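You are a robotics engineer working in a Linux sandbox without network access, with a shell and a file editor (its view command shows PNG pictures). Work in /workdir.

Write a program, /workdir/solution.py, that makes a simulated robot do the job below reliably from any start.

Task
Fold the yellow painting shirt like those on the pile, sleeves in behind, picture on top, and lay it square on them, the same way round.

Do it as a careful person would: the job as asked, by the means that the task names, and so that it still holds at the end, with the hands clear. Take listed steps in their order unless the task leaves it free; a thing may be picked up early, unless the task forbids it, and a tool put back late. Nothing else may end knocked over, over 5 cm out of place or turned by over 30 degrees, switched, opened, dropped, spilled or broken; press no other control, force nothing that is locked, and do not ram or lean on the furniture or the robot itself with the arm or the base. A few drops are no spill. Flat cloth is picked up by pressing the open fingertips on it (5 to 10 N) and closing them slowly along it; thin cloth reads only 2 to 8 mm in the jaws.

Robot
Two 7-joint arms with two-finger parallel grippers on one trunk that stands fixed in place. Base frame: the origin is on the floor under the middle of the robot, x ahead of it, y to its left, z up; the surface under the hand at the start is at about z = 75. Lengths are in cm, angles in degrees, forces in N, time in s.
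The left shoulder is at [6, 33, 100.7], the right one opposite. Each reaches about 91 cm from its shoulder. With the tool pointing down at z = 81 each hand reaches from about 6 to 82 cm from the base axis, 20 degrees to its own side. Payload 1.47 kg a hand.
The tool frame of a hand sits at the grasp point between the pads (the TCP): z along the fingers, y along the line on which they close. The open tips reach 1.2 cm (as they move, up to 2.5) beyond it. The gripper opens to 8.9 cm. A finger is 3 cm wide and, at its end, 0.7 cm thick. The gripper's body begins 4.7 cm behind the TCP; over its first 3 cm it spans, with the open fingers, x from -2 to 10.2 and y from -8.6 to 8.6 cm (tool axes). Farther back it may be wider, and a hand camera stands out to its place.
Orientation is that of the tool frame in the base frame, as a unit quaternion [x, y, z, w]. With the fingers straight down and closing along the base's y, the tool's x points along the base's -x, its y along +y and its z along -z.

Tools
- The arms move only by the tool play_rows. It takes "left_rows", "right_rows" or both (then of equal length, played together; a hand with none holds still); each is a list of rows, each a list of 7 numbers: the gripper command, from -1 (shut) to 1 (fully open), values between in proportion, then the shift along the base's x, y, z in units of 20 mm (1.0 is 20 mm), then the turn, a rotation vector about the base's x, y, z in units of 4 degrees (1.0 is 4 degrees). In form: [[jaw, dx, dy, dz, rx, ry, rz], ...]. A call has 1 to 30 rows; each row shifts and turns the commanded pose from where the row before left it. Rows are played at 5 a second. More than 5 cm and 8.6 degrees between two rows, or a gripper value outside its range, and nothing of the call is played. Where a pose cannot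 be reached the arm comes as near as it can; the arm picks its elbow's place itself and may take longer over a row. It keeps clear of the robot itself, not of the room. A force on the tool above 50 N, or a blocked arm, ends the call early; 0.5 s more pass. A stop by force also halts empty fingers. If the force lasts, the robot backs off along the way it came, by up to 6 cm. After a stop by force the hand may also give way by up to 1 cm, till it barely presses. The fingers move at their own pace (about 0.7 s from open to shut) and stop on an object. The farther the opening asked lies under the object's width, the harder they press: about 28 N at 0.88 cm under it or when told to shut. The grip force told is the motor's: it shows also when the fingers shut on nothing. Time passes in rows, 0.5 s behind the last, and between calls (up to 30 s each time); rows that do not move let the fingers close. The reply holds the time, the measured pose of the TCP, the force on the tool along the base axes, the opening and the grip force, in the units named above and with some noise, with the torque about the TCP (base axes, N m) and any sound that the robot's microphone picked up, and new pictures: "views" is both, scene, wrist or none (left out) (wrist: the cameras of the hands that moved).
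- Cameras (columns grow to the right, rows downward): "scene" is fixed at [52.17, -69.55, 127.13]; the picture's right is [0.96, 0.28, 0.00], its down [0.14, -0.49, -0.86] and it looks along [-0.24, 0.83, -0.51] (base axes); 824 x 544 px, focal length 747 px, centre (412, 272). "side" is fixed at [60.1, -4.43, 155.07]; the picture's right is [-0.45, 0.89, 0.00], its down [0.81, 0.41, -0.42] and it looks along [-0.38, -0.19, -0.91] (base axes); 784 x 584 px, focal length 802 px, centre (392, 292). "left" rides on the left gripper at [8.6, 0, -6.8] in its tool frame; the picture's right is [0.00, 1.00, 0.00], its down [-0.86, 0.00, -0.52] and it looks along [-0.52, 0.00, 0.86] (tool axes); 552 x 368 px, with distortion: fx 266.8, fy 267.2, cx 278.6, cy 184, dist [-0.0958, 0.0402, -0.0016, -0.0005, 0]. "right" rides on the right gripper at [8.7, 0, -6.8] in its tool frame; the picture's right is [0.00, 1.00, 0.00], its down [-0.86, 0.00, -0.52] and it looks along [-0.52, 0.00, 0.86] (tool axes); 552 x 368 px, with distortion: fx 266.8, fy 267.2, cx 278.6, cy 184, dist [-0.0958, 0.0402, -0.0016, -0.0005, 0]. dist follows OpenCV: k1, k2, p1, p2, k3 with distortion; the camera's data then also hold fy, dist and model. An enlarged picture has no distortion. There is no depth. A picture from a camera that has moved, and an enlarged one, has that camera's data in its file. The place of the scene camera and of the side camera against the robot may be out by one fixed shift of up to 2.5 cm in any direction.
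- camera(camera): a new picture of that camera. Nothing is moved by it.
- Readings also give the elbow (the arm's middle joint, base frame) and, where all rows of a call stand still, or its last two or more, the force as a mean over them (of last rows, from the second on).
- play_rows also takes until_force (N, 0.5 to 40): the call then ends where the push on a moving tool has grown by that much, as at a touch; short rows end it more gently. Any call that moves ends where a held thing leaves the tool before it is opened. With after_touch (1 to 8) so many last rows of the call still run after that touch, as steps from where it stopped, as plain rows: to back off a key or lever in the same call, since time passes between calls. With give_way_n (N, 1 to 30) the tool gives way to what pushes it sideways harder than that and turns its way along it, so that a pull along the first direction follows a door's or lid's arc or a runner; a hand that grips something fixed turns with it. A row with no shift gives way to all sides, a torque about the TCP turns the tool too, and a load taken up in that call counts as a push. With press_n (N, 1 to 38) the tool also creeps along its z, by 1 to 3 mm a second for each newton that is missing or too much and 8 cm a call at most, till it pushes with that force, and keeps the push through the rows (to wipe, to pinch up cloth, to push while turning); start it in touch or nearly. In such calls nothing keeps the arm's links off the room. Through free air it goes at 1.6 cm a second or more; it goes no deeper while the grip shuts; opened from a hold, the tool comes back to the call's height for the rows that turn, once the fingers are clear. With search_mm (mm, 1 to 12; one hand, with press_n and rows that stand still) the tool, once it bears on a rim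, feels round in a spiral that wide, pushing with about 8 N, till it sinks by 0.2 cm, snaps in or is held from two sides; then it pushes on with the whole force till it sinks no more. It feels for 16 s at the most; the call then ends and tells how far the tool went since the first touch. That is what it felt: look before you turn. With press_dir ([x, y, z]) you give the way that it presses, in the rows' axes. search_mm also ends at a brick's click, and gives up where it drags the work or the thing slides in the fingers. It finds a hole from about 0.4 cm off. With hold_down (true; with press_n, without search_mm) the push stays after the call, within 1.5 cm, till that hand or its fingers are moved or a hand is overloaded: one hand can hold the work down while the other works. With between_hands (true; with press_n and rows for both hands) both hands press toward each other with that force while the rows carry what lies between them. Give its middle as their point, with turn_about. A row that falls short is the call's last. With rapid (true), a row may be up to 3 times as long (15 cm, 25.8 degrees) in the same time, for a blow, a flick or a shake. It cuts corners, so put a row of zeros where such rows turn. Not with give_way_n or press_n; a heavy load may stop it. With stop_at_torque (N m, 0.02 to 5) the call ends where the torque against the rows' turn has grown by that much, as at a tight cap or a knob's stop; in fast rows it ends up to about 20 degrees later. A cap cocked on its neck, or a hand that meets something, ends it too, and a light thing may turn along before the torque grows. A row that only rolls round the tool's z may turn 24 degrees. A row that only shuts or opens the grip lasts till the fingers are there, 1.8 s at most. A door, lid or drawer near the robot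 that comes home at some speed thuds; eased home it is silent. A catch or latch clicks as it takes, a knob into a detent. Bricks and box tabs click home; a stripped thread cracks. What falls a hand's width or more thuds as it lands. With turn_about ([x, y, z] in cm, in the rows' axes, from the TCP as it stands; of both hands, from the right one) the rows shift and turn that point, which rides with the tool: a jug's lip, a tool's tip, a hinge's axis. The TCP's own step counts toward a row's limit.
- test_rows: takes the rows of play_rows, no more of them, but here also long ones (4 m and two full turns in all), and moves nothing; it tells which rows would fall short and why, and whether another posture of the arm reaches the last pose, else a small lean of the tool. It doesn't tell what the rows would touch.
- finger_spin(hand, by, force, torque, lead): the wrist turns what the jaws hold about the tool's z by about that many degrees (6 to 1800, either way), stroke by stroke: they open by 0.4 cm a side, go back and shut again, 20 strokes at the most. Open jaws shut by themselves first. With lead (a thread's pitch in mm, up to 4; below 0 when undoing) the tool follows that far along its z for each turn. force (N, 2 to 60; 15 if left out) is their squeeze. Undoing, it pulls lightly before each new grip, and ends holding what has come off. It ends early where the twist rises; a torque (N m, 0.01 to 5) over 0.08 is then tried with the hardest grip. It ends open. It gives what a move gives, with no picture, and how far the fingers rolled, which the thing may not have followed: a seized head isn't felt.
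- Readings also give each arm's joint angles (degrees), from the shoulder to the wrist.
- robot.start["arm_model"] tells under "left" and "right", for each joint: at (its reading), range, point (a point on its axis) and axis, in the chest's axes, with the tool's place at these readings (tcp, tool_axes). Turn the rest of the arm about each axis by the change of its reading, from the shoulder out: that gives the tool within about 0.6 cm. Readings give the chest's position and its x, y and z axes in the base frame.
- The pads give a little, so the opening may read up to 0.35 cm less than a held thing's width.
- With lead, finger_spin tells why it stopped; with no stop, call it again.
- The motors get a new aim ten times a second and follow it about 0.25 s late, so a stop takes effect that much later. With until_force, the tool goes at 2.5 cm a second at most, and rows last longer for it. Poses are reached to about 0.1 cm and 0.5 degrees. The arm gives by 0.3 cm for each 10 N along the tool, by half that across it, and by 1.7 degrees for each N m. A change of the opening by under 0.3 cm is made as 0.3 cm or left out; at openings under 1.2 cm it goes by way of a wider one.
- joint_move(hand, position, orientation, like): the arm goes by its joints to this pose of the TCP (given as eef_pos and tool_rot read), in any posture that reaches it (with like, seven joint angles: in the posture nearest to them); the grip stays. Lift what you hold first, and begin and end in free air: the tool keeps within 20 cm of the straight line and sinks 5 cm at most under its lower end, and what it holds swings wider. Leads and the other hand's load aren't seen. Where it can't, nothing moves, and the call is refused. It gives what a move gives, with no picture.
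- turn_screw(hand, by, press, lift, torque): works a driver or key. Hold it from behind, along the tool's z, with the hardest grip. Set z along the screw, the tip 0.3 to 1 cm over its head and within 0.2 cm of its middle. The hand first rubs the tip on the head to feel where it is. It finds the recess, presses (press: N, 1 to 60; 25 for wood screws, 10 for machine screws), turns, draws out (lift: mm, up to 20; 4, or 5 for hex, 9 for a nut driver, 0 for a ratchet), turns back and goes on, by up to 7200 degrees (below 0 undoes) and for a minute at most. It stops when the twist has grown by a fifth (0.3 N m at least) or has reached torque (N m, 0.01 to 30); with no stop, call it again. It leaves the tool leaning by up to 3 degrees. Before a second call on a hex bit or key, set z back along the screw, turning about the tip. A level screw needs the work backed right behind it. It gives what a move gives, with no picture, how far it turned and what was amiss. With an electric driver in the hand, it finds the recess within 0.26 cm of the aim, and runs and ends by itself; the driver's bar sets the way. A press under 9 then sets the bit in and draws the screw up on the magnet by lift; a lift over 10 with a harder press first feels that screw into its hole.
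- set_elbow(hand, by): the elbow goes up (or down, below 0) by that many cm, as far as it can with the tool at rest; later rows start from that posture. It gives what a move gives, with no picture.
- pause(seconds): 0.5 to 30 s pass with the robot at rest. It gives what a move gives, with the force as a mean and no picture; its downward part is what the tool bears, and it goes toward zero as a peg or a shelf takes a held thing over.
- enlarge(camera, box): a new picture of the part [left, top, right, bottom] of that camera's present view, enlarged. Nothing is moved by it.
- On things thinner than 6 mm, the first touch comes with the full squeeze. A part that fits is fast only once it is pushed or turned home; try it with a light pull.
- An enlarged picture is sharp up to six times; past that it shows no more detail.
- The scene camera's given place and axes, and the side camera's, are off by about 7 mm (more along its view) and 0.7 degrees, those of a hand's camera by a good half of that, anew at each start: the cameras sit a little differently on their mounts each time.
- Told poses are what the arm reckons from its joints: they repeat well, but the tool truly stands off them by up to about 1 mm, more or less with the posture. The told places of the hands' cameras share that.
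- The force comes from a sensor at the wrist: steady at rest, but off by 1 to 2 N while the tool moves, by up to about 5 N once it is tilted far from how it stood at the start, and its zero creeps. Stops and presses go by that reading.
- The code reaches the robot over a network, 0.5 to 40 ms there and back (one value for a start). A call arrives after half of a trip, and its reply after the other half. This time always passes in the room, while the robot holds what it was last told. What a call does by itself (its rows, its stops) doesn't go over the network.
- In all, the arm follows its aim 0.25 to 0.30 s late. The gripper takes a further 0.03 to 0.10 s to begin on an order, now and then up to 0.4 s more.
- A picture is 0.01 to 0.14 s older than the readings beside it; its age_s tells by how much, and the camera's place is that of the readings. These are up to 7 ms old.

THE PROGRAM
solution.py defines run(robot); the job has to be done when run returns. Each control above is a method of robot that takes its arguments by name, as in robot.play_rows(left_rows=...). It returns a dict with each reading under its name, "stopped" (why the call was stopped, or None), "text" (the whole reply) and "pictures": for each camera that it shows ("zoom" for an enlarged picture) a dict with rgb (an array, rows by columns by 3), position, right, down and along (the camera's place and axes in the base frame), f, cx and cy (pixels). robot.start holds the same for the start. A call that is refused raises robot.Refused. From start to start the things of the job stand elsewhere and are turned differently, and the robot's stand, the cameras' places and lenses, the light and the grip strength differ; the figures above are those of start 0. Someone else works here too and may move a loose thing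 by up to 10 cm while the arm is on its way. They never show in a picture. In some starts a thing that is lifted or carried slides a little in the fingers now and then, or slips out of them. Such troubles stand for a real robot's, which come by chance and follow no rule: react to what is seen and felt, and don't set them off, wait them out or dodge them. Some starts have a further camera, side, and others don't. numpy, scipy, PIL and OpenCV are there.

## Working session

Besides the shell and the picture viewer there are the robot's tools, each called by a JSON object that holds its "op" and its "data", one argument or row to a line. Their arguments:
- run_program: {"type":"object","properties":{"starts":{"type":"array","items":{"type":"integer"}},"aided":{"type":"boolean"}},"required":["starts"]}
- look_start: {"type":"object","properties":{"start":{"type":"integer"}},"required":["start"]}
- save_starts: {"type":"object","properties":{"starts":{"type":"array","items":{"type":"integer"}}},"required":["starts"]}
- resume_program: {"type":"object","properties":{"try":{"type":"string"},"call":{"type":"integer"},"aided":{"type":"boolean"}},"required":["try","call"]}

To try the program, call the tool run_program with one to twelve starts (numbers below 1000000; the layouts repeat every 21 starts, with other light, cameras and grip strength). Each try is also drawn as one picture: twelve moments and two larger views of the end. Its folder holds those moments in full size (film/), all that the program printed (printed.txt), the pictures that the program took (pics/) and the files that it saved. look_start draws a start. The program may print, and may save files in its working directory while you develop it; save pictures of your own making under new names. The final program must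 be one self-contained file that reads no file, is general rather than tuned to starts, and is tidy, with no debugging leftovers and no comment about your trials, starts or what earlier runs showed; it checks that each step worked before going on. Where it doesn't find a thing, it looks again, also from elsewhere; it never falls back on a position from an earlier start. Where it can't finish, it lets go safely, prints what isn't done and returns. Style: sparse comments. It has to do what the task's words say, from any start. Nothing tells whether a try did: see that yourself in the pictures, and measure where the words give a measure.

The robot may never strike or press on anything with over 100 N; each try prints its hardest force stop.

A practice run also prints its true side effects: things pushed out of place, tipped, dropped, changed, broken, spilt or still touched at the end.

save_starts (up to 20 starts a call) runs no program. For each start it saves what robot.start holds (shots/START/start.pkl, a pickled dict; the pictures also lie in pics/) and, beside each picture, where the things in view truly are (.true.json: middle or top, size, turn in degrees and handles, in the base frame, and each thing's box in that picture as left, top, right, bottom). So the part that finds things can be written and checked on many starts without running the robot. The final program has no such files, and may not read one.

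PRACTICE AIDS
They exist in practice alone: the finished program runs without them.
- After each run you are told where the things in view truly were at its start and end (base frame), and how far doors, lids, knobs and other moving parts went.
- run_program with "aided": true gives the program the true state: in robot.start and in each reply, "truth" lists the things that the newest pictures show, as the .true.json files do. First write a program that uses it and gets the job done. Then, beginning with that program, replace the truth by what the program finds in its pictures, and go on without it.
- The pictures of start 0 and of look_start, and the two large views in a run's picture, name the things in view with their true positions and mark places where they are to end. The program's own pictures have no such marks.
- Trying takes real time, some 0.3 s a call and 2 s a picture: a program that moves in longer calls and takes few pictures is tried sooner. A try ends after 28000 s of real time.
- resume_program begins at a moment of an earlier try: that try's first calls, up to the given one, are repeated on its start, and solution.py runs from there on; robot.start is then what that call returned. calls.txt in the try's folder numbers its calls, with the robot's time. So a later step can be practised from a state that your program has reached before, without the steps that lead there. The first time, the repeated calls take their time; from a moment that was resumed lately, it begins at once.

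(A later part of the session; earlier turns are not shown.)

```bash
    options = []
    for turn in range(-180, 180, 15):
        az = out + wrap(bearing(inward) + 90 + turn - out)
        if abs(wrap(turn, 180)) > slack or abs(az - out) > 135:
            continue
        for size in (0, -8, 8, -15, 15, -21, 22, 29, 36, 43, 50):
            lean = heading(az) * size
            tilt = np.radians(abs(size))
            heel = 1.5 * np.r_[unit(lean) * np.cos(tilt) * min(1, abs(size) / 40), np.sin(tilt)]
            p = np.r_[spot, TABLE] + heel
            if strain(hand, p, lean) or strain(hand, p + [0, 0, 3], lean):
                continue
            balls = arm_balls(hand, p, az, lean)
            if np.max(balls[:, 0] + balls[:, 3]) < wall:
                cost = 0.6 * abs(wrap(turn, 180)) + 0.7 * abs(size) + 0.15 * abs(az - (out if facing is None else facing))
                options.append((cost, {hand: dict(p=p, az=az, lean=lean)}, balls))
    return options


def plan_pinch(grips, slack, wall, facing=None):
    """Cost and poses for {hand: grip}, with the two arms clear of each other."""
    options = [pinch_options(h, grip, slack, wall, facing) for h, grip in grips.items()]
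    for choice in sorted(itertools.product(*options), key=lambda choice: sum(option[0] for option in choice)):
        costs, poses, balls = zip(*choice)
        if len(choice) == 1 or gap(*balls) > 1:
            return sum(costs), {**poses[0], **poses[-1]}
    return np.inf, None


# ---------------------------------------------------------------- cameras

def project(pic, points):
    ray = np.asarray(points, float) - pic["position"]
    depth = np.maximum(ray @ pic["along"], 1e-3)
    x, y = np.clip(ray @ pic["right"] / depth, -1.6, 1.6), np.clip(ray @ pic["down"] / depth, -1.6, 1.6)
    if "dist" in pic:
        k1, k2, p1, p2, k3 = pic["dist"]
        r = x * x + y * y
        k = 1 + r * (k1 + r * (k2 + r * k3))
        x, y = x * k + 2 * p1 * x * y + p2 * (r + 2 * x * x), y * k + p1 * (r + 2 * y * y) + 2 * p2 * x * y
    return np.stack([pic["cx"] + pic["f"] * x, pic["cy"] + pic.get("fy", pic["f"]) * y], -1)


def colour_ratios(rgb):
    log = np.log(cv2.GaussianBlur(rgb.astype(np.float32), (0, 0), 0.8) + 4)
    return log[..., 0] - log[..., 1], log[..., 1] - log[..., 2], log[..., 1]


def disc(cm):
    size = 2 * int(round(cm / CELL)) + 1
    return cv2.getStructuringElement(cv2.MORPH_ELLIPSE, (size, size))


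class View:
    """A picture redrawn as a map of a level plane; rows run along x, columns along y."""

    def __init__(self, pic, centre, height, half=50.0):
        self.pic, self.height = pic, height
        self.eye = np.asarray(pic["position"], float)
        self.origin = np.asarray(centre, float)[:2] - half
        steps = np.arange(int(2 * half / CELL)) * CELL
        x, y = np.meshgrid(steps + self.origin[0], steps + self.origin[1], indexing="ij")
        self.xy = np.stack([x, y], -1)
        uv = project(pic, np.dstack([x, y, np.full_like(x, height)])).astype(np.float32)
        red, yellow, light = colour_ratios(pic["rgb"])
        lit = light > np.percentile(light, 60) - 0.85
        top = lit & (red < np.percentile(red[lit], 15))
        layers = np.dstack([red - np.median(red[top]), yellow - np.median(yellow[top]), lit]).astype(np.float32)
        red, yellow, lit = np.moveaxis(cv2.remap(layers, uv[..., 0], uv[..., 1], cv2.INTER_LINEAR), -1, 0)
        self.cloth = (red + 0.4 * yellow > 0.33) & ((lit > 0.9) | (yellow > 0.4))
        self.seen = (lit > 0.9) | self.cloth
        self.pink = self.cloth & (red > 0.4) & (yellow < 0.2)
        self.table = self.seen & (red - 0.4 * yellow < 0.1) & ~self.cloth

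    def cells(self, points):
        return (np.asarray(points) - self.origin)[..., ::-1] / CELL

    def fill(self, polygon):
        mask = np.zeros(self.cloth.shape, np.uint8)
        cv2.fillPoly(mask, [np.round(self.cells(polygon) * 16).astype(np.int32)], 1, shift=4)
        return mask

    def sample(self, layer, points):
        at = self.cells(points).astype(np.float32)
        return cv2.remap(layer, at[..., 0], at[..., 1], cv2.INTER_LINEAR, borderMode=cv2.BORDER_REPLICATE)

    def scale(self, height):
        """How much larger things at another height show in this map."""
        return (self.eye[2] - self.height) / (self.eye[2] - height)

    def hidden_by(self, polygon, top):
        seen_at = [self.eye[:2] + (polygon - self.eye[:2]) * self.scale(z) for z in (TABLE, top)]
        return self.fill(hull(np.vstack(seen_at))) > 0

    def outlines(self, mask, least=60.0, neck=0.4):
        """Anticlockwise outlines of a mask's patches, largest first."""
        mask = cv2.morphologyEx(mask.astype(np.uint8), cv2.MORPH_OPEN, disc(neck))
        found = cv2.findContours(mask, cv2.RETR_EXTERNAL, cv2.CHAIN_APPROX_NONE)[0]
        found = [c[:, 0, ::-1] * CELL + self.origin for c in found if cv2.contourArea(c) * CELL ** 2 > least]
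        return sorted((c if signed_area(c) > 0 else c[::-1] for c in found), key=signed_area, reverse=True)

    def whole(self, outline):
        rim = cv2.dilate(self.fill(outline), disc(1.2)) > cv2.dilate(self.fill(outline), disc(0.6))
        return np.count_nonzero(rim & ~self.seen) * CELL ** 2 < 1.5

    def print_on(self, outline):
        """The points of the shirt's pink picture that show inside an outline."""
        pink = cv2.morphologyEx(self.pink.astype(np.uint8), cv2.MORPH_OPEN, disc(0.4))
        return self.xy[(pink & self.fill(outline)) > 0]

    def block(self, outline, turn, foot):
        """The frame of a folded garment whose top lies in this map's plane and whose sides go down to foot."""
        axes = Frame(self.eye[:2], turn)
        low, high = axes.local(outline).min(0), axes.local(outline).max(0)
        low, high = np.where(low > 0, low / self.scale(foot), low), np.where(high < 0, high / self.scale(foot), high)
        return Frame(axes.world((low + high) / 2), turn, high - low)


# ---------------------------------------------------------------- shapes

def side_at(points, u, side, spread=1.5):
    """How far an outline, given in the shirt's frame, reaches to one side at a place along it."""
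    return np.max(side * points[abs(points[:, 0] - u) < spread, 1], initial=-99)


def end_at(points, v, end, spread=1.5):
    return end * side_at(points[:, ::-1], v, end, spread)


def find_hem(view, outline):
    """The frame on the hem's middle that fits the outline best, and its mean misfit."""
    inside = view.fill(outline)
    depth = CELL * (cv2.distanceTransform(inside, cv2.DIST_L2, 5) - cv2.distanceTransform(1 - inside, cv2.DIST_L2, 5))
    rim = [(0, v) for v in np.linspace(-14.5, 14.5, 11)]
    rim += [(u, s * HEM / 2) for u in np.linspace(1.5, 17, 6) for s in (1, -1)]
    body = list(itertools.product(np.linspace(6, 30, 4), np.linspace(-12, 12, 4)))
    model = np.array(rim + body) @ [1, 1j]

    def misfit(poses):
        at = (poses[:, :2] @ [1, 1j])[:, None] + np.exp(1j * np.radians(poses[:, 2:])) * model
        found = view.sample(depth, np.stack([at.real, at.imag], -1))
        return np.minimum(abs(found[:, :len(rim)]), 5).mean(1) + 0.5 * np.clip(-found[:, len(rim):], 0, 5).mean(1)

    chords = np.roll(outline, -45, 0) - np.roll(outline, 45, 0)
    seeds = np.c_[outline, np.degrees(np.arctan2(chords[:, 1], chords[:, 0])) + 90][::10]
    steps = np.array(list(itertools.product(range(-2, 3), repeat=3))) * [1, 1, 3]
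    fits = []
    for pose in seeds[np.argsort(misfit(seeds))[:8]]:
        for size in (1.2, 0.6, 0.3, 0.1):
            pose = min(zip(misfit(pose + size * steps), map(tuple, pose + size * steps)))[1]
        fits.append((misfit(np.array([pose]))[0], pose))
    error, pose = min(fits)
    return Frame(pose[:2], pose[2]), error


def hem_grips(hem, outline, inset=2.0):
    """Grips across the side edges next to the hem's corners, by side."""
    points = hem.local(outline)
    grips = {}
    for s in (1, -1):
        near = points[points[:, 0] < 7]
        u = near[np.argmax(s * near[:, 1] - near[:, 0]), 0] + inset
        grips[s] = hem.world([u, s * (side_at(points, u, s) - BITE)]), -s * hem.v
    return grips


def tip_grip(outline, tip):
    inward = unit(outline[np.linalg.norm(outline - tip, axis=1) < 7].mean(0) - tip + 0.01 * (centroid(outline) - tip))
    return tip + BITE * inward, inward


def lies_flat(hem, outline):
    points = hem.local(outline)
    sides = np.array([[side_at(points, u, s, 0.5) for u in range(4, 21, 4)] for s in (1, -1)])
    sleeves = np.array([side_at(points, 32, s, 7) for s in (1, -1)])
    tops = np.array([[end_at(points, s * v, 1) for v in (5, 11)] for s in (1, -1)])
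    return (np.all(abs(sides - HEM / 2) < 1.3) and np.all(sleeves > HEM / 2 + 2.5)
            and np.all(abs(tops - [LENGTH, LENGTH - 2.5]) < 2.2) and np.all(abs(tops[0] - tops[1]) < 1.8))
EOF
cat > dev/job.py <<'EOF'


# ---------------------------------------------------------------- the job

def pair(centre, facing, width, z):
    """Poses of two hands that hold a line of cloth between them."""
    lean = 18 * abs(np.sin(np.radians(facing)))
    return {h: dict(p=np.r_[centre + SIDE[h] * width / 2 * heading(facing + 90), z], az=facing, lean=(0, -SIDE[h] * lean))
            for h in HANDS}


def pusher(hand, pile, way, back=0.0):
    """Pose with both open fingertips against the lowest shirt's side, the hand leaning clear of what lies above."""
    ahead = heading(pile.turn + way)
    spot = pile.origin - ahead * (pile.size[1] / 2 + 1.0 + back)
    out = outward(hand, spot)
    return dict(p=np.r_[spot, TABLE - 0.3], az=out + wrap(bearing(-ahead) - out), lean=18 * ahead, w=FULL_OPEN)


def laying_strain(place):
    """How far beyond easy reach the hands get in laying a folded shirt on a place."""
    radii = np.array([[radius(h, place.world([u, 7 * SIDE[h]])) for u in (11, -8)] for h in HANDS])
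    return np.maximum(radii - 77, 0).max(1).sum() + np.maximum(30 - radii, 0).sum()


class Job:
    def __init__(self, robot):
        self.arms = Arms(robot)
        self.pile = self.home = self.pile_top = self.where = None

    # ------------------------------------------------------------ seeing

    def survey(self):
        """Finds the table's top and the pile."""
        for x, height in ((56, 68), (46, 74), (66, 74)):
            self.arms.fly({h: viewing_pose(h, np.array([x, 28.0 * SIDE[h]]), height) for h in HANDS})
            views = [View(self.arms.picture(h), (55, 0), TABLE, 90) for h in HANDS]
            tops = [c for view in views for c in view.outlines(view.table, neck=1.5)[:1]]
            if not tops:
                continue
            self.table = hull(np.vstack(tops))
            (self.near, _), (self.wall, self.left) = self.table.min(0), self.table.max(0)
            self.collar = max(self.near + 3, 27)
            found = [(view.whole(c), len(view.print_on(c)) * CELL ** 2, centroid(c))
                     for view in views for c in view.outlines(view.cloth, neck=3) if depth_in(self.table, centroid(c)) > 0]
            for _, _, spot in sorted((f for f in found if f[1] > 10), key=lambda f: f[:2], reverse=True):
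                if self.find_pile(spot):
                    others = [f[2] for f in found if dist(f[2], spot) > 15]
                    self.where = others[0] if others else np.array([self.near + 25, self.middle()])
                    return
        raise Trouble("the pile was not found")

    def view_of(self, where, height, level, box, hand=None):
        hand = hand or min(HANDS, key=lambda h: radius(h, where))
        poses = {hand: viewing_pose(hand, where, height)}
        if not self.arms.holds(OTHER[hand]):
            poses[OTHER[hand]] = parked(OTHER[hand])
        self.arms.fly(poses)
        return View(self.arms.picture(hand, box), where, level)

    def find_pile(self, spot, extra=0.0):
        """Looks at the pile from close by; tells whether it was seen whole and alone."""
        for height in (46, 60):
            view = self.view_of(spot, height, (self.pile_top or TABLE + 4) + extra, (86, 0, 466, 253))
            for outline in view.outlines(view.cloth) + view.outlines(view.cloth, neck=3):
                _, sides, angle = cv2.minAreaRect(np.float32(outline))
                picture = view.print_on(outline)
                if not (16 < min(sides) < 25 and max(sides) < 29 and signed_area(outline) > 0.8 * np.prod(sides)
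                        and len(picture) * CELL ** 2 > 10 and dist(centroid(outline), spot) < 14 and view.whole(outline)):
                    continue
                turn = angle + 90 * round((bearing(centroid(outline) - picture.mean(0)) - angle) / 90)
                self.pile = view.block(outline, wrap(turn), TABLE + 0.5)
                if self.pile_top is None:
                    self.pile_top = self.feel_height(self.pile)
                    self.pile = view.block(view.eye[:2] + (outline - view.eye[:2]) / view.scale(self.pile_top), wrap(turn), TABLE + 0.5)
                return True
        return False

    def feel_height(self, place):
        hand = min(HANDS, key=lambda h: radius(h, place.origin))
        self.arms.fly({hand: dict(p=np.r_[place.origin, TABLE + 9], az=outward(hand, place.origin), lean=(0, 0), w=1.5)})
        touched = not self.arms.move({hand: dict(z=TABLE + 1)}, speed=5, until_force=3)
        height = self.arms.tip(hand)[2] + 0.03 * self.arms.reply[hand + "_force"][2]
        self.arms.move({hand: dict(by=[0, 0, 8])})
        if not touched:
            raise Trouble("the pile was not felt where it was seen")
        return height

    def look(self, height=62, level=0.5, hand=None):
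        """A view of the shirt and its outline."""
        box = (76, 0, 476, 267)
        for attempt in range(4):
            view = self.view_of(self.where, height, TABLE + level, box, hand)
            free = view.fill(self.table) & ~view.hidden_by(self.pile.corners(2), self.pile_top)
            free = free | (cv2.dilate(view.fill(self.table), disc(8)) > view.fill(self.table))
            outlines = view.outlines(view.cloth & free)
            if outlines and (hand or attempt > 1 or view.whole(outlines[0])):
                self.where = centroid(outlines[0])
                return view, outlines[0]
            self.where = centroid(outlines[0]) if outlines else np.array([self.near + 25, self.middle() + 25 * (attempt - 1)])
            height, box = 70, box if outlines else None
        raise Trouble("the shirt was not found")

    # ------------------------------------------------------------ room on the table

    def free_span(self):
        return self.pile.corners()[:, 1].max() + 3, self.left - 3

    def middle(self):
        return float(np.clip(np.mean(self.free_span()), -14, 14))

    def clear_line(self, pile):
        """The least y on which the spread shirt keeps clear of the pile."""
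        corners = pile.corners()
        rim = np.vstack([np.linspace(a, b, 5) for a, b in zip(corners, np.roll(corners, 1, 0))])
        return float(np.max(rim[:, 1] + np.where(rim[:, 0] < self.collar + 24, 27, 20)))

    def make_room(self):
        far = self.collar + LENGTH - 8
        limit = min(self.left - 26, np.clip(np.sqrt(max(81 ** 2 - far ** 2, 0)) - 20, 4, 17))
        if self.clear_line(self.pile) > limit:
            self.push(self.best_push(self.pushes(lambda pile: 3 * max(self.clear_line(pile) - limit + 3, 0)))[1])

    # ------------------------------------------------------------ moving the pile

    def pushes(self, cost_of):
        """Pushes along arcs (way, length, turn), and None for no push, cheapest first."""
        options = [(cost_of(self.pile), None)]
        for push in itertools.product((90, -90), range(2, 45), range(-60, 61, 4)):
            if abs(push[2]) < 2.8 * push[1]:
                options.append((cost_of(self.pile.pushed(*push)) + 1.5 + 0.04 * push[1] + 0.02 * abs(push[2]), push))
        return sorted(options, key=lambda option: option[0])

    def pile_hand(self):
        return min(HANDS, key=lambda h: radius(h, self.home.origin))

    def best_push(self, options, obstacle=None):
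        hand = self.pile_hand()
        for cost, push in options:
            if push is None:
                return cost, None
            way, length, turn = push
            path = [self.pile.pushed(way, length * s, turn * s) for s in (1, 0.7, 0.4)]
            if obstacle is not None and any(overlap(pile.corners(), obstacle.corners(2.5)) for pile in path):
                continue
            poses = [pusher(hand, self.pile, way), pusher(hand, path[0], way), pusher(hand, path[0], -way)]
            if (min(depth_in(self.table, corner) for corner in path[0].corners()) > -1.5
                    and all(abs(strain(hand, p["p"], p["lean"])) < 2 and abs(p["az"] - outward(hand, p["p"])) < 155 for p in poses)):
                return cost, push

    def push(self, push, extra=0.0):
        if push is None:
            return
        arms, hand = self.arms, self.pile_hand()
        way, length, turn = push
        start = pusher(hand, self.pile, way, back=3)
        arms.fly({hand: dict(start, p=start["p"] + [0, 0, 16])})
        arms.move({hand: dict(by=[0, 0, -10])})
        if not arms.move({hand: dict(z=start["p"][2])}, speed=5, until_force=6):
            arms.move({hand: dict(by=[0, 0, 14])})
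            self.find_pile(self.pile.origin, extra)
            return
        path = [self.pile.pushed(way, length * s, turn * s) for s in np.linspace(0, 1, int(length / 1.8) + 2)]
        ways = [{hand: pusher(hand, path[0], way), "speed": 6}] + [{hand: pusher(hand, pile, way), "rows": 1} for pile in path[1:]]
        arms.move(*ways, {hand: {}, "rows": 1}, {hand: pusher(hand, path[-1], way, back=3)}, {hand: dict(by=[0, 0, 14])})
        self.pile = path[-1]
        self.find_pile(self.pile.origin, extra)

    def off_home(self, pile):
        return dist(pile.origin, self.home.origin) + 0.12 * abs(wrap(pile.turn - self.home.turn))

    def return_pile(self, extra):
        for _ in range(3):
            if self.off_home(self.pile) > 2.5:
                self.push(self.best_push(self.pushes(lambda pile: 2 * self.off_home(pile)))[1], extra)

    # ------------------------------------------------------------ handling cloth

    def plan(self, grips, slack, hands=None):
        """The cheapest way to give grips to hands: cost, poses and {hand: grip}."""
        plans = []
        for order in [hands] if hands else itertools.permutations(HANDS, len(grips)):
            given = dict(zip(order, grips))
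            facing = bearing(given["left"][0] - given["right"][0]) - 90 if len(given) == 2 else None
            if facing is None or abs(wrap(facing)) < 125:
                plans.append((*plan_pinch(given, slack, self.wall, facing and wrap(facing)), given))
        return min(plans, key=lambda plan: plan[0], default=(np.inf, None, None))

    def pinch(self, plan, opening=BITE + 1.2, force=7):
        """One finger holds the cloth on the grip's spot while the other sweeps its edge into the jaws."""
        _, poses, grips = plan
        if poses is None:
            raise Trouble("the cloth is out of reach")
        arms = self.arms
        sweep = {}
        for h, (_, inward) in grips.items():
            line = heading(poses[h]["az"] + 90)
            sweep[h] = np.r_[line * (line @ inward) * opening / 2, 0]
        idle = {h: parked(h) for h in HANDS if h not in poses and not arms.holds(h)}
        arms.fly({**idle, **{h: dict(pose, p=pose["p"] - sweep[h] + [0, 0, 7], w=opening) for h, pose in poses.items()}})
        landed = arms.move({h: dict(z=pose["p"][2] + 0.6) for h, pose in poses.items()}, speed=12)
        if landed:
            arms.move({**each(poses), "rows": 2}, {**{h: dict(w=0, by=sweep[h]) for h in poses}, "rows": round(opening)},
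                      {**each(poses), "rows": 1}, press_n=force)
        if not landed or not all(map(arms.holds, poses)):
            raise Trouble("the fingers did not catch the cloth")
        return list(poses)

    def haul(self, *ways, **options):
        """Moves hands that hold cloth, and checks that they still do."""
        played = self.arms.move(*ways, **options)
        if not played or not all(self.arms.holds(h) for h in HANDS if h in ways[0]):
            raise Trouble("the cloth slipped from the fingers")

    def release(self, ways, brush=BITE):
        """Opens, and strokes the edge that stood between the fingers down along {hand: way}."""
        self.arms.move({**{h: dict(w=2.6, by=np.r_[0.3 * way, 0]) for h, way in ways.items()}, "rows": 2},
                       {**{h: dict(by=np.r_[brush * way, 0.6]) for h, way in ways.items()}, "speed": 8},
                       each(ways, by=[0, 0, 9]))

    def swing(self, goal):
        """Waypoints that bring two hands to their poses with the line between them turning evenly."""
        arms = self.arms
        ends = []
        for tips in ([arms.tip(h) for h in HANDS], [goal[h]["p"] for h in HANDS]):
            line = (tips[0] - tips[1])[:2]
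            ends.append(np.r_[np.mean(tips, 0)[:2], wrap(bearing(line) - 90), np.linalg.norm(line)])
        ways = []
        for s in np.linspace(0, 1, 2 + int(abs(ends[1][2] - ends[0][2]) / 22))[1:]:
            state = ends[0] + s * (ends[1] - ends[0])
            way = pair(state[:2], *state[2:], 0)
            for h in HANDS:
                now = arms.pose[h]
                way[h]["p"][2] = now[2] + (goal[h]["p"][2] - now[2]) * s ** 0.5
                way[h].update(az=now[3] + s * (goal[h]["az"] - now[3]), lean=now[4:6] + s * (goal[h]["lean"] - now[4:6]))
            ways.append(way)
        return ways

    def lay(self, end, facing, width, length, drop=None):
        """Lifts the shirt by both hands and draws it out flat along the table to end."""
        ahead, drop = heading(facing), drop or length
        self.haul(each(HANDS, by=[0, 0, 5]), *self.swing(pair(end - (length + 4) * ahead, facing, width, TABLE + drop + 5)))
        self.haul(pair(end - (length - 1) * ahead, facing, width, TABLE + drop - 2), pair(end - 8 * ahead, facing, width, TABLE + 5),
                  {**pair(end, facing, width, TABLE + 1.3), "speed": 12})
        line = [self.arms.tip(h)[:2] for h in HANDS]
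        self.release({h: SIDE[h] * heading(facing + 90) for h in HANDS})
        self.where = end - length / 2 * ahead
        return line

    def lay_ahead(self, width, length):
        low, high = self.free_span()
        width = min(width, 2 * min(self.middle() - low, high - self.middle()) - 6)
        return self.lay(np.array([max(self.near + 3, 31) + length, self.middle()]), 0, width, length, length + 3)

    def trail(self, hand, keep):
        """Hangs the shirt from one hand and draws it to that hand's side, so that its farthest point trails."""
        side, x, y = SIDE[hand], max(self.near + 17, 44), self.middle()
        az = np.clip(self.arms.pose[hand][3], -75, 75)
        self.haul({hand: dict(by=[0, 0, 12])},
                  {hand: dict(p=[x, y - 15 * side, TABLE + 56], az=az, lean=(0, 0))})
        end = [x, y + 32 * side, TABLE + 22] if keep else [x, y + 19 * side, TABLE + 2.5]
        self.haul({hand: dict(p=[x, y + 10 * side, TABLE + 26])}, {hand: dict(p=end)})
        if not keep:
            self.release({hand: np.array([0, side])})
        self.where = np.array([x, y])

    def let_go(self):
        """Puts down whatever is held, in the middle of the free space."""
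        arms = self.arms
        holders = [h for h in HANDS if arms.holds(h)][:1]
        empty = [h for h in HANDS if h not in holders]
        arms.move({**each(empty, w=5), "rows": 2}, {h: dict(z=max(arms.tip(h)[2] + 3, TABLE + 15)) for h in empty})
        for h in holders:
            if arms.tip(h)[2] < TABLE + 3:
                arms.move({h: dict(w=4), "rows": 2}, {h: dict(by=[0, 0, 12])})
                continue
            try:
                arms.fly({OTHER[h]: parked(OTHER[h])})
                self.trail(h, keep=False)
            except Trouble:
                arms.move({h: dict(w=5), "rows": 2}, {h: dict(z=max(arms.tip(h)[2], TABLE + 15))})

    # ------------------------------------------------------------ spreading

    def pinch_farthest(self, outline, score, hands=None):
        """Pinches the outline's point of highest score that lies on the free table and in reach."""
        points = outline[::4]
        for tip in points[np.argsort(-score(points))]:
            grip = tip_grip(outline, tip)
            if depth_in(self.table, tip) > 2 and depth_in(self.pile.corners(), tip) < -3.5:
                plan = self.plan([grip], 60, hands)
                if plan[1]:
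                    return self.pinch(plan, opening=BITE + 2)[0]
        raise Trouble("the shirt is out of reach")

    def hang_out(self, outline):
        """Takes the lowest point of the hanging shirt twice, and lays it out by those two far ends."""
        arms = self.arms
        hand = self.pinch_farthest(outline, lambda points: np.linalg.norm(points - centroid(outline), axis=1))
        for keep in (False, True):
            self.trail(hand, keep)
            start, hand = arms.tip(hand)[:2], OTHER[hand]
            _, outline = self.look(hand=hand)
            self.pinch_farthest(outline, lambda points: SIDE[hand] * (points[:, 1] - start[1]), [hand])
        return self.lay_ahead(dist(arms.tip("left")[:2], arms.tip("right")[:2]) + 5, 34)

    def turn_over_tip(self, outline, line):
        """Lays the shirt out again by its farthest tip and the nearer end of the line it hung from."""
        axis = Frame(np.mean(line, 0), bearing(line[0] - line[1]))
        points = axis.local(outline)
        tip = np.argmax(abs(points[:, 1]))
        plans = []
        for penalty, end in ((0, np.sign(points[tip, 0])), (60, -np.sign(points[tip, 0]))):
            corner = np.argmax(end * points[:, 0] - 0.5 * abs(points[:, 1]))
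            plan = self.plan([tip_grip(outline, outline[i]) for i in (tip, corner)], 75)
            plans.append((plan[0] + penalty, *plan[1:]))
        self.pinch(min(plans, key=lambda plan: plan[0]), opening=BITE + 2)
        return self.lay_ahead(dist(self.arms.tip("left")[:2], self.arms.tip("right")[:2]), 38)

    def lay_by_hem(self, hem, outline, face_up):
        """Lays the shirt face down with its collar near or, if the hands must change corners first, sideways."""
        grips = hem_grips(hem, outline)
        width = min(dist(grips[1][0], grips[-1][0]) + 1, HEM - 2 * BITE)
        left = 1 if face_up else -1
        plan = self.plan([grips[left], grips[-left]], 60, HANDS)
        if plan[1]:
            self.pinch(plan)
            y = min(max(0, self.clear_line(self.pile)), self.left - 26)
            return self.lay(np.array([self.collar + LENGTH - 2, y]), 0, width, LENGTH - 1.5)
        self.pinch(self.plan([grips[-left], grips[left]], 60, HANDS))
        low, high = self.free_span()
        side = 1 if low + high > 0 else -1
        y = np.clip((high if side > 0 else low) - 36 * side, -12, 12)
        return self.lay(np.array([max(self.near + 22, 48), y]), -90 * side, width, 32, LENGTH - 1.5)

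    def spread(self):
        """Gets the shirt flat and face down with its collar near; gives its hem's frame and its outline."""
        line, by_hem, by_tip = None, 0, 0
        for _ in range(24):
            view, outline = self.look()
            hem, error = find_hem(view, outline)
            face_up = len(view.print_on(outline)) * CELL ** 2 > 8
            try:
                if error < 1.1 and not face_up and abs(wrap(hem.turn - 180)) < 15 and lies_flat(hem, outline):
                    return hem, outline
                if error < 1.1 and by_hem < 5:
                    by_hem += 1
                    line = self.lay_by_hem(hem, outline, face_up)
                elif line is not None and by_tip < 3:
                    by_tip += 1
                    line = self.turn_over_tip(outline, line)
                else:
                    by_hem = by_tip = 0
                    line = self.hang_out(outline)
            except Trouble:
                line = None
                self.let_go()
        raise Trouble("the shirt could not be spread flat")

    # ------------------------------------------------------------ folding

    def arc(self, targets, height, rise):
        """Turns the held cloth over like a page, to {hand: spot}."""
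        starts = {h: self.arms.tip(h) for h in targets}
        spans = {h: targets[h] - starts[h][:2] for h in targets}
        ways = []
        for s in np.linspace(0, 1, 5 + int(max(map(np.linalg.norm, spans.values())) / 3))[1:]:
            along = 0.3 * (1 - np.cos(np.pi * s)) + 0.4 * s
            up = rise * abs(np.sin(np.pi * s)) ** 0.8
            ways.append({"rows": 1, **{h: dict(xy=starts[h][:2] + along * spans[h], z=starts[h][2] + (TABLE + height - starts[h][2]) * s
                                               + up * np.linalg.norm(spans[h])) for h in targets}})
        self.haul(*ways)

    def fold_in(self, shirt, spot, side, line, height, pull=0.0):
        """Folds one place of a side edge over the line that lies so far from the shirt's middle."""
        hand, = self.pinch(self.plan([(shirt.world(spot), -side * shirt.v)], 30))
        self.arc({hand: shirt.world([spot[0] + pull, 2 * side * line - spot[1]])}, height, 0.38)
        self.release({hand: -side * shirt.v})

    def fold_sides(self, shirt, outline):
        half = self.size[1] / 2
        grips = hem_grips(shirt, outline, 3.0)
        for s in (1, -1):
            self.fold_in(shirt, shirt.local(grips[s][0]), s, half - 0.3, 1.1)
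        points = shirt.local(self.look(54)[1])
        for s, height in ((1, 1.5), (-1, 2.3)):
            sleeve = points[points[:, 0] > 20]
            tip = sleeve[s * sleeve[:, 1] > np.max(s * sleeve[:, 1]) - 0.8].mean(0)
            self.fold_in(shirt, tip - [0, s * (BITE - 0.4)], s, half - 0.9, height, pull=2.5)
        outline = self.look(54, 1.0)[1]
        points = shirt.local(outline)
        widths = np.array([side_at(points, u, 1, 1) + side_at(points, u, -1, 1) for u in range(3, 39, 5)])
        if np.any(abs(widths - 2 * half) > 3.5):
            raise Trouble("the sides did not fold in straight")
        return outline

    def fold_collar_over(self, shirt, outline):
        points = shirt.local(outline)
        top, hem = points[:, 0].max(), end_at(points, 0, -1, 5)
        sides = [side_at(points, top - 6, s) * s for s in (1, -1)]
        spots = [np.array([end_at(points, v, 1) - BITE - 0.5, v]) for v in (sides[0] - 2.1, sides[1] + 2.1)]
        plan = self.plan([(shirt.world(spot), -shirt.u) for spot in spots], 20)
        hands = self.pinch(plan, opening=BITE + 1.6)
        back = max(shirt.world([hem, 0])[0] - 71, 0)
        self.haul(each(hands, by=[0, 0, 2.5]), each(hands, by=np.r_[back * shirt.u, 0]), speed=12)
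        beyond = 2 * self.size[0] - (top - hem - 1.5) + 1.0
        shift = np.mean([s * side_at(points, 4, s) for s in (1, -1)]) - np.mean(sides)
        held = {h: shirt.local(plan[2][h][0]) for h in hands}
        self.arc({h: shirt.world([hem + back - beyond + top - u, v + shift]) for h, (u, v) in held.items()}, 2.4, 0.33)
        self.release({h: -shirt.u for h in hands}, BITE + 1.5)
        self.where = shirt.world([hem + back + 8, 0])
        return wrap(shirt.turn + 180)

    def find_folded(self, turn):
        view, outline = self.look(46, 2.0)
        turn += wrap(cv2.minAreaRect(np.float32(outline))[2] - turn, 90)
        folded = view.block(outline, turn, TABLE + 0.5)
        if np.any(abs(folded.size - self.size) > 4) or len(view.print_on(outline)) * CELL ** 2 < 20:
            raise Trouble("the fold did not come out neat")
        return folded

    # ------------------------------------------------------------ stacking

    def transfer(self, folded, place, level):
        """Carries the folded shirt by the corners of its fold and draws it out flat on a place."""
        bite, reach = BITE + 1, folded.size / 2 - [0, 2.3]
        grips = [(folded.world([bite - reach[0], SIDE[h] * reach[1]]), folded.u) for h in HANDS]
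        self.pinch(self.plan(grips, 20, HANDS), opening=bite + 1.6, force=9)
        held = {h: self.arms.pose[h].copy() for h in HANDS}
        spin = wrap(place.turn - folded.turn)
        turned = Frame((0, 0), spin)

        def over(u, height):
            return {h: dict(p=np.r_[place.world([u, SIDE[h] * reach[1]]), level + height], az=held[h][3] + spin,
                            lean=turned.world(held[h][4:6])) for h in HANDS}

        hang = folded.size[0] - bite
        high = self.pile_top + hang + 3
        self.haul(each(HANDS, by=np.r_[3 * folded.u, 9]), {h: dict(xy=held[h][:2] + 9 * folded.u, z=high) for h in HANDS}, speed=13)
        self.haul(*self.swing(over(reach[0] + 1.5, high - level)), speed=15)
        self.haul(over(reach[0] - 0.5, hang), over(bite - reach[0] + 4, 5), over(bite - reach[0], 1.7), speed=10)
        self.release({h: -place.u for h in HANDS}, bite + 1.5)
        self.where = place.origin

    def fetch_pile(self, folded):
        """Brings the pile within reach of both hands, first putting the folded shirt aside if it is in the way."""
        self.find_pile(self.pile.origin)
        options = self.pushes(lambda pile: 0.6 * laying_strain(pile))
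        choices = [(*self.best_push(options, folded), None)]
        for y in np.arange(self.left - 13, self.left - 45, -6):
            aside = Frame([max(self.near + 15, 44), y], 0, folded.size)
            if not overlap(aside.corners(3), self.pile.corners()):
                cost, push = self.best_push(options, aside)
                choices.append((cost + 3 + laying_strain(aside), push, aside))
        _, push, aside = min(choices, key=lambda choice: choice[0])
        if aside:
            self.transfer(folded, aside, TABLE)
        self.push(push)
        return self.find_folded(aside.turn if aside else folded.turn) if push or aside else folded

    def fold_and_stack(self):
        self.make_room()
        shirt, outline = self.spread()
        turn = self.fold_collar_over(shirt, self.fold_sides(shirt, outline))
        folded = self.fetch_pile(self.find_folded(turn))
        self.transfer(folded, self.pile, self.pile_top)
        if not self.find_pile(self.pile.origin, 2.0):
            raise Trouble("the shirt does not lie square on the pile")

    def run(self):
        self.survey()
        self.home, self.size = self.pile, self.pile.size - 0.5
        for attempt in range(1, 5):
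            try:
                self.fold_and_stack()
                break
            except Trouble as trouble:
                self.let_go()
                if attempt == 1:
                    print("Not done:", trouble)
                    break
        self.return_pile(2.0)
        self.arms.fly({h: parked(h) for h in HANDS})
EOF
cat > dev/hooks.py <<'EOF'

def _rgb(view):
    uv = project(view.pic, np.dstack([view.xy, np.full(view.xy.shape[:2], view.height)])).astype(np.float32)
    view.rgb = cv2.remap(view.pic['rgb'], uv[..., 0], uv[..., 1], cv2.INTER_CUBIC)
    return view
def _fmt(x):
    if isinstance(x, Frame): return f"F({x.origin},{x.turn:.0f},{x.size})"
    if isinstance(x, np.ndarray) and x.size > 8: return '..'
    if isinstance(x, (list, tuple)): return '(' + ','.join(_fmt(y) for y in x) + ')'
    if isinstance(x, dict): return '{' + ','.join(f'{k}:{_fmt(y)}' for k, y in x.items()) + '}'
    if isinstance(x, (float, np.floating)): return f'{x:.1f}'
    if callable(x) or isinstance(x, View): return '..'
    return str(x)
_S = dict(n=0, last='start', job=None)
def _trace(name, mark=True):
    f = getattr(Job, name)
    def g(self, *a, **k):
        _S['job'] = self
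        log('>>', name, 'call', self.arms.robot.k, _fmt(a)[:260])
        if mark: _S['last'] = name
        try: r = f(self, *a, **k)
        except Trouble as t:
            if not getattr(t, 'told', 0): log('!! TROUBLE', name, t); t.told = 1
            raise
        if name in ('find_pile', 'feel_height', 'find_folded'): log('<<', name, _fmt(r), _fmt(self.pile), [(t['centre'], t['yaw'] + 90) for t in (self.arms.robot.truth or []) if t['name'].startswith('folded')])
        if name == 'survey': log('<< table', _fmt((self.near, self.wall, self.left)))
        return r
    setattr(Job, name, g)
for _n in 'make_room push hang_out trail turn_over_tip lay_by_hem let_go fold_sides fold_in fold_collar_over transfer'.split(): _trace(_n)
for _n in 'survey find_pile feel_height find_folded pinch lay fetch_pile return_pile spread'.split(): _trace(_n, False)
_view_of = Job.view_of
def view_of(self, where, height, level, box, hand=None):
    v = _view_of(self, where, height, level, box, hand); _S['n'] += 1
    t = self.arms.robot.shirt(); by = sys._getframe(1).f_code.co_name
    _S['name'] = f"v{_S['n']:02d}_{'P' if by == 'find_pile' else ''}{_S['last']}"; _S['pts'] = t['own_corners'] + [t['neck']] if t else []
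    _S['where'] = np.array(where); _S['half'] = 20 if height < 50 else 33
    draw(_rgb(v), _S['name'], [], _S['pts'], where, _S['half'])
    pickle.dump((where, level), open(f"w{self.arms.robot.k:03d}.pkl", 'wb'))
    log('LOOK', _S['name'], 'call', self.arms.robot.k, t and ' '.join(f'{k}={t[k]}'.replace(' ', '') for k in t if k not in ('name', 'box', 'centre')))
    return v
Job.view_of = view_of
_find_hem = find_hem
def find_hem(view, outline):
    hem, e = _find_hem(view, outline); p = hem.local(outline)
    draw(view, _S['name'], [hem.world([(17, HEM / 2), (0, HEM / 2), (0, -HEM / 2), (17, -HEM / 2)])] if e < 1.6 else [], _S['pts'], _S['where'], 33)
    log('HEM', _fmt(hem), f'{e:.2f}', 'area', round(signed_area(outline)), 'pink', round(len(view.print_on(outline)) * CELL ** 2), 'flat', lies_flat(hem, outline))
    if e < 1.1: log('   ', _fmt([[side_at(p, u, s, 0.5) for u in range(4, 21, 4)] + [side_at(p, 32, s, 7)] + [end_at(p, s * v, 1) for v in (5, 11)] for s in (1, -1)]))
    return hem, e
_fco = Job.fold_collar_over
def fco(self, shirt, outline):
    p = shirt.local(outline)
    log('STRIP', ' '.join(f"{k}:{-side_at(p, k, -1, .6):.1f}/{side_at(p, k, 1, .6):.1f}" for k in range(2, 41, 4)), 'u', p[:, 0].min().round(1), p[:, 0].max().round(1))
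    return _fco(self, shirt, outline)
Job.fold_collar_over = fco
EOF
cat > dev/main.py <<'EOF'

@guarded
def run(robot):
    Job(robot).run()
EOF
cat > dev/build.sh <<'EOF'
cd /workdir; cat dev/core.py dev/job.py dev/dbg.py dev/hooks.py dev/${1:-main}.py > solution.py
EOF
sh dev/build.sh; cat dev/lib.py | grep -n "def \|^CAMP"; cat dev/tables.json
```

```text
7:def print(*a,**k):
17:def unit(v):
19:def hd(a): return np.array([np.cos(np.radians(a)),np.sin(np.radians(a)),0])
20:def ang(v): return float(np.degrees(np.arctan2(v[1],v[0])))
21:def wrap(a,m=360): return (a+m/2)%m-m/2
22:def ori(az,pitch=0,roll=0):
24:def jaw(w): return float(np.clip(w/8.9*2-1,-1,1))
25:CAMP=np.array([8.65,0,-6.8]); CAMTILT=31.08
28:    def __init__(s,robot):
37:    def pos(s,h): return np.array(s.s[h+'_eef_pos'],float)
38:    def rot(s,h): return Rot.from_quat(s.s[h+'_tool_rot'])
39:    def log(s,tag,hands=HANDS):
42:    def plan(s,ways,step=4.8,turn=8.3):
57:    def rows(s,h,qs):
64:    def path(s,*ways,step=4.8,turn=8.3,**kw):
72:    def shot(s,cam,name,box=None):
81:def project(p,X):
88:def rays(p,uv):
94:def onplane(p,uv,z):
96:def eye(e,az,pitch,w=8.9):
98:def thing(truth,name):
100:def yellow(rgb):
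103:def lowest(p,top):
114:def meet(rs):
[[20, 85, -75, 21], [19, 84, -70, 26], [34, 99, -80, 16], [34, 99, -41, 55], [30, 95, -77, 19], [23, 88, -69, 27], [30, 95, -70, 26], [30, 95, -60, 36], [18, 83, -69, 27], [18, 83, -58, 38], [36, 101, -38, 58], [28, 93, -47, 49], [36, 101, -85, 11], [35, 100, -70, 26], [40, 105, -60, 36], [30, 95, -66, 30], [35, 100, -85, 11], [27, 92, -65, 31], [31, 96, -76, 20], [20, 85, -71, 25], [20, 85, -55, 41]]
```

```bash
cd /workdir; ls; ls dev; wc -l dev/*.py; cat dev/build.sh
```

```text
dev
pics
runs
shots
solution.py
start0
build.sh
col.py
core.py
core_old.py
dbg.py
e1.py
e2.py
e3.py
f1.py
f2.py
f3.py
f4.py
f5.py
f6.py
fj.py
grid.py
hooks.py
job.py
kin.py
lib.py
main.py
mock.py
oldlib.py
sheet.py
show.py
tab.py
tables.json
    17 dev/col.py
   481 dev/core.py
   346 dev/core_old.py
    64 dev/dbg.py
    23 dev/e1.py
    34 dev/e2.py
    92 dev/e3.py
    75 dev/f1.py
    97 dev/f2.py
    94 dev/f3.py
    29 dev/f4.py
    25 dev/f5.py
    27 dev/f6.py
    59 dev/fj.py
    14 dev/grid.py
    54 dev/hooks.py
   483 dev/job.py
    41 dev/kin.py
   116 dev/lib.py
     4 dev/main.py
    68 dev/mock.py
   116 dev/oldlib.py
    18 dev/sheet.py
     6 dev/show.py
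    25 dev/tab.py
  2408 total
cd /workdir; cat dev/core.py dev/job.py dev/dbg.py dev/hooks.py dev/${1:-main}.py > solution.py
```

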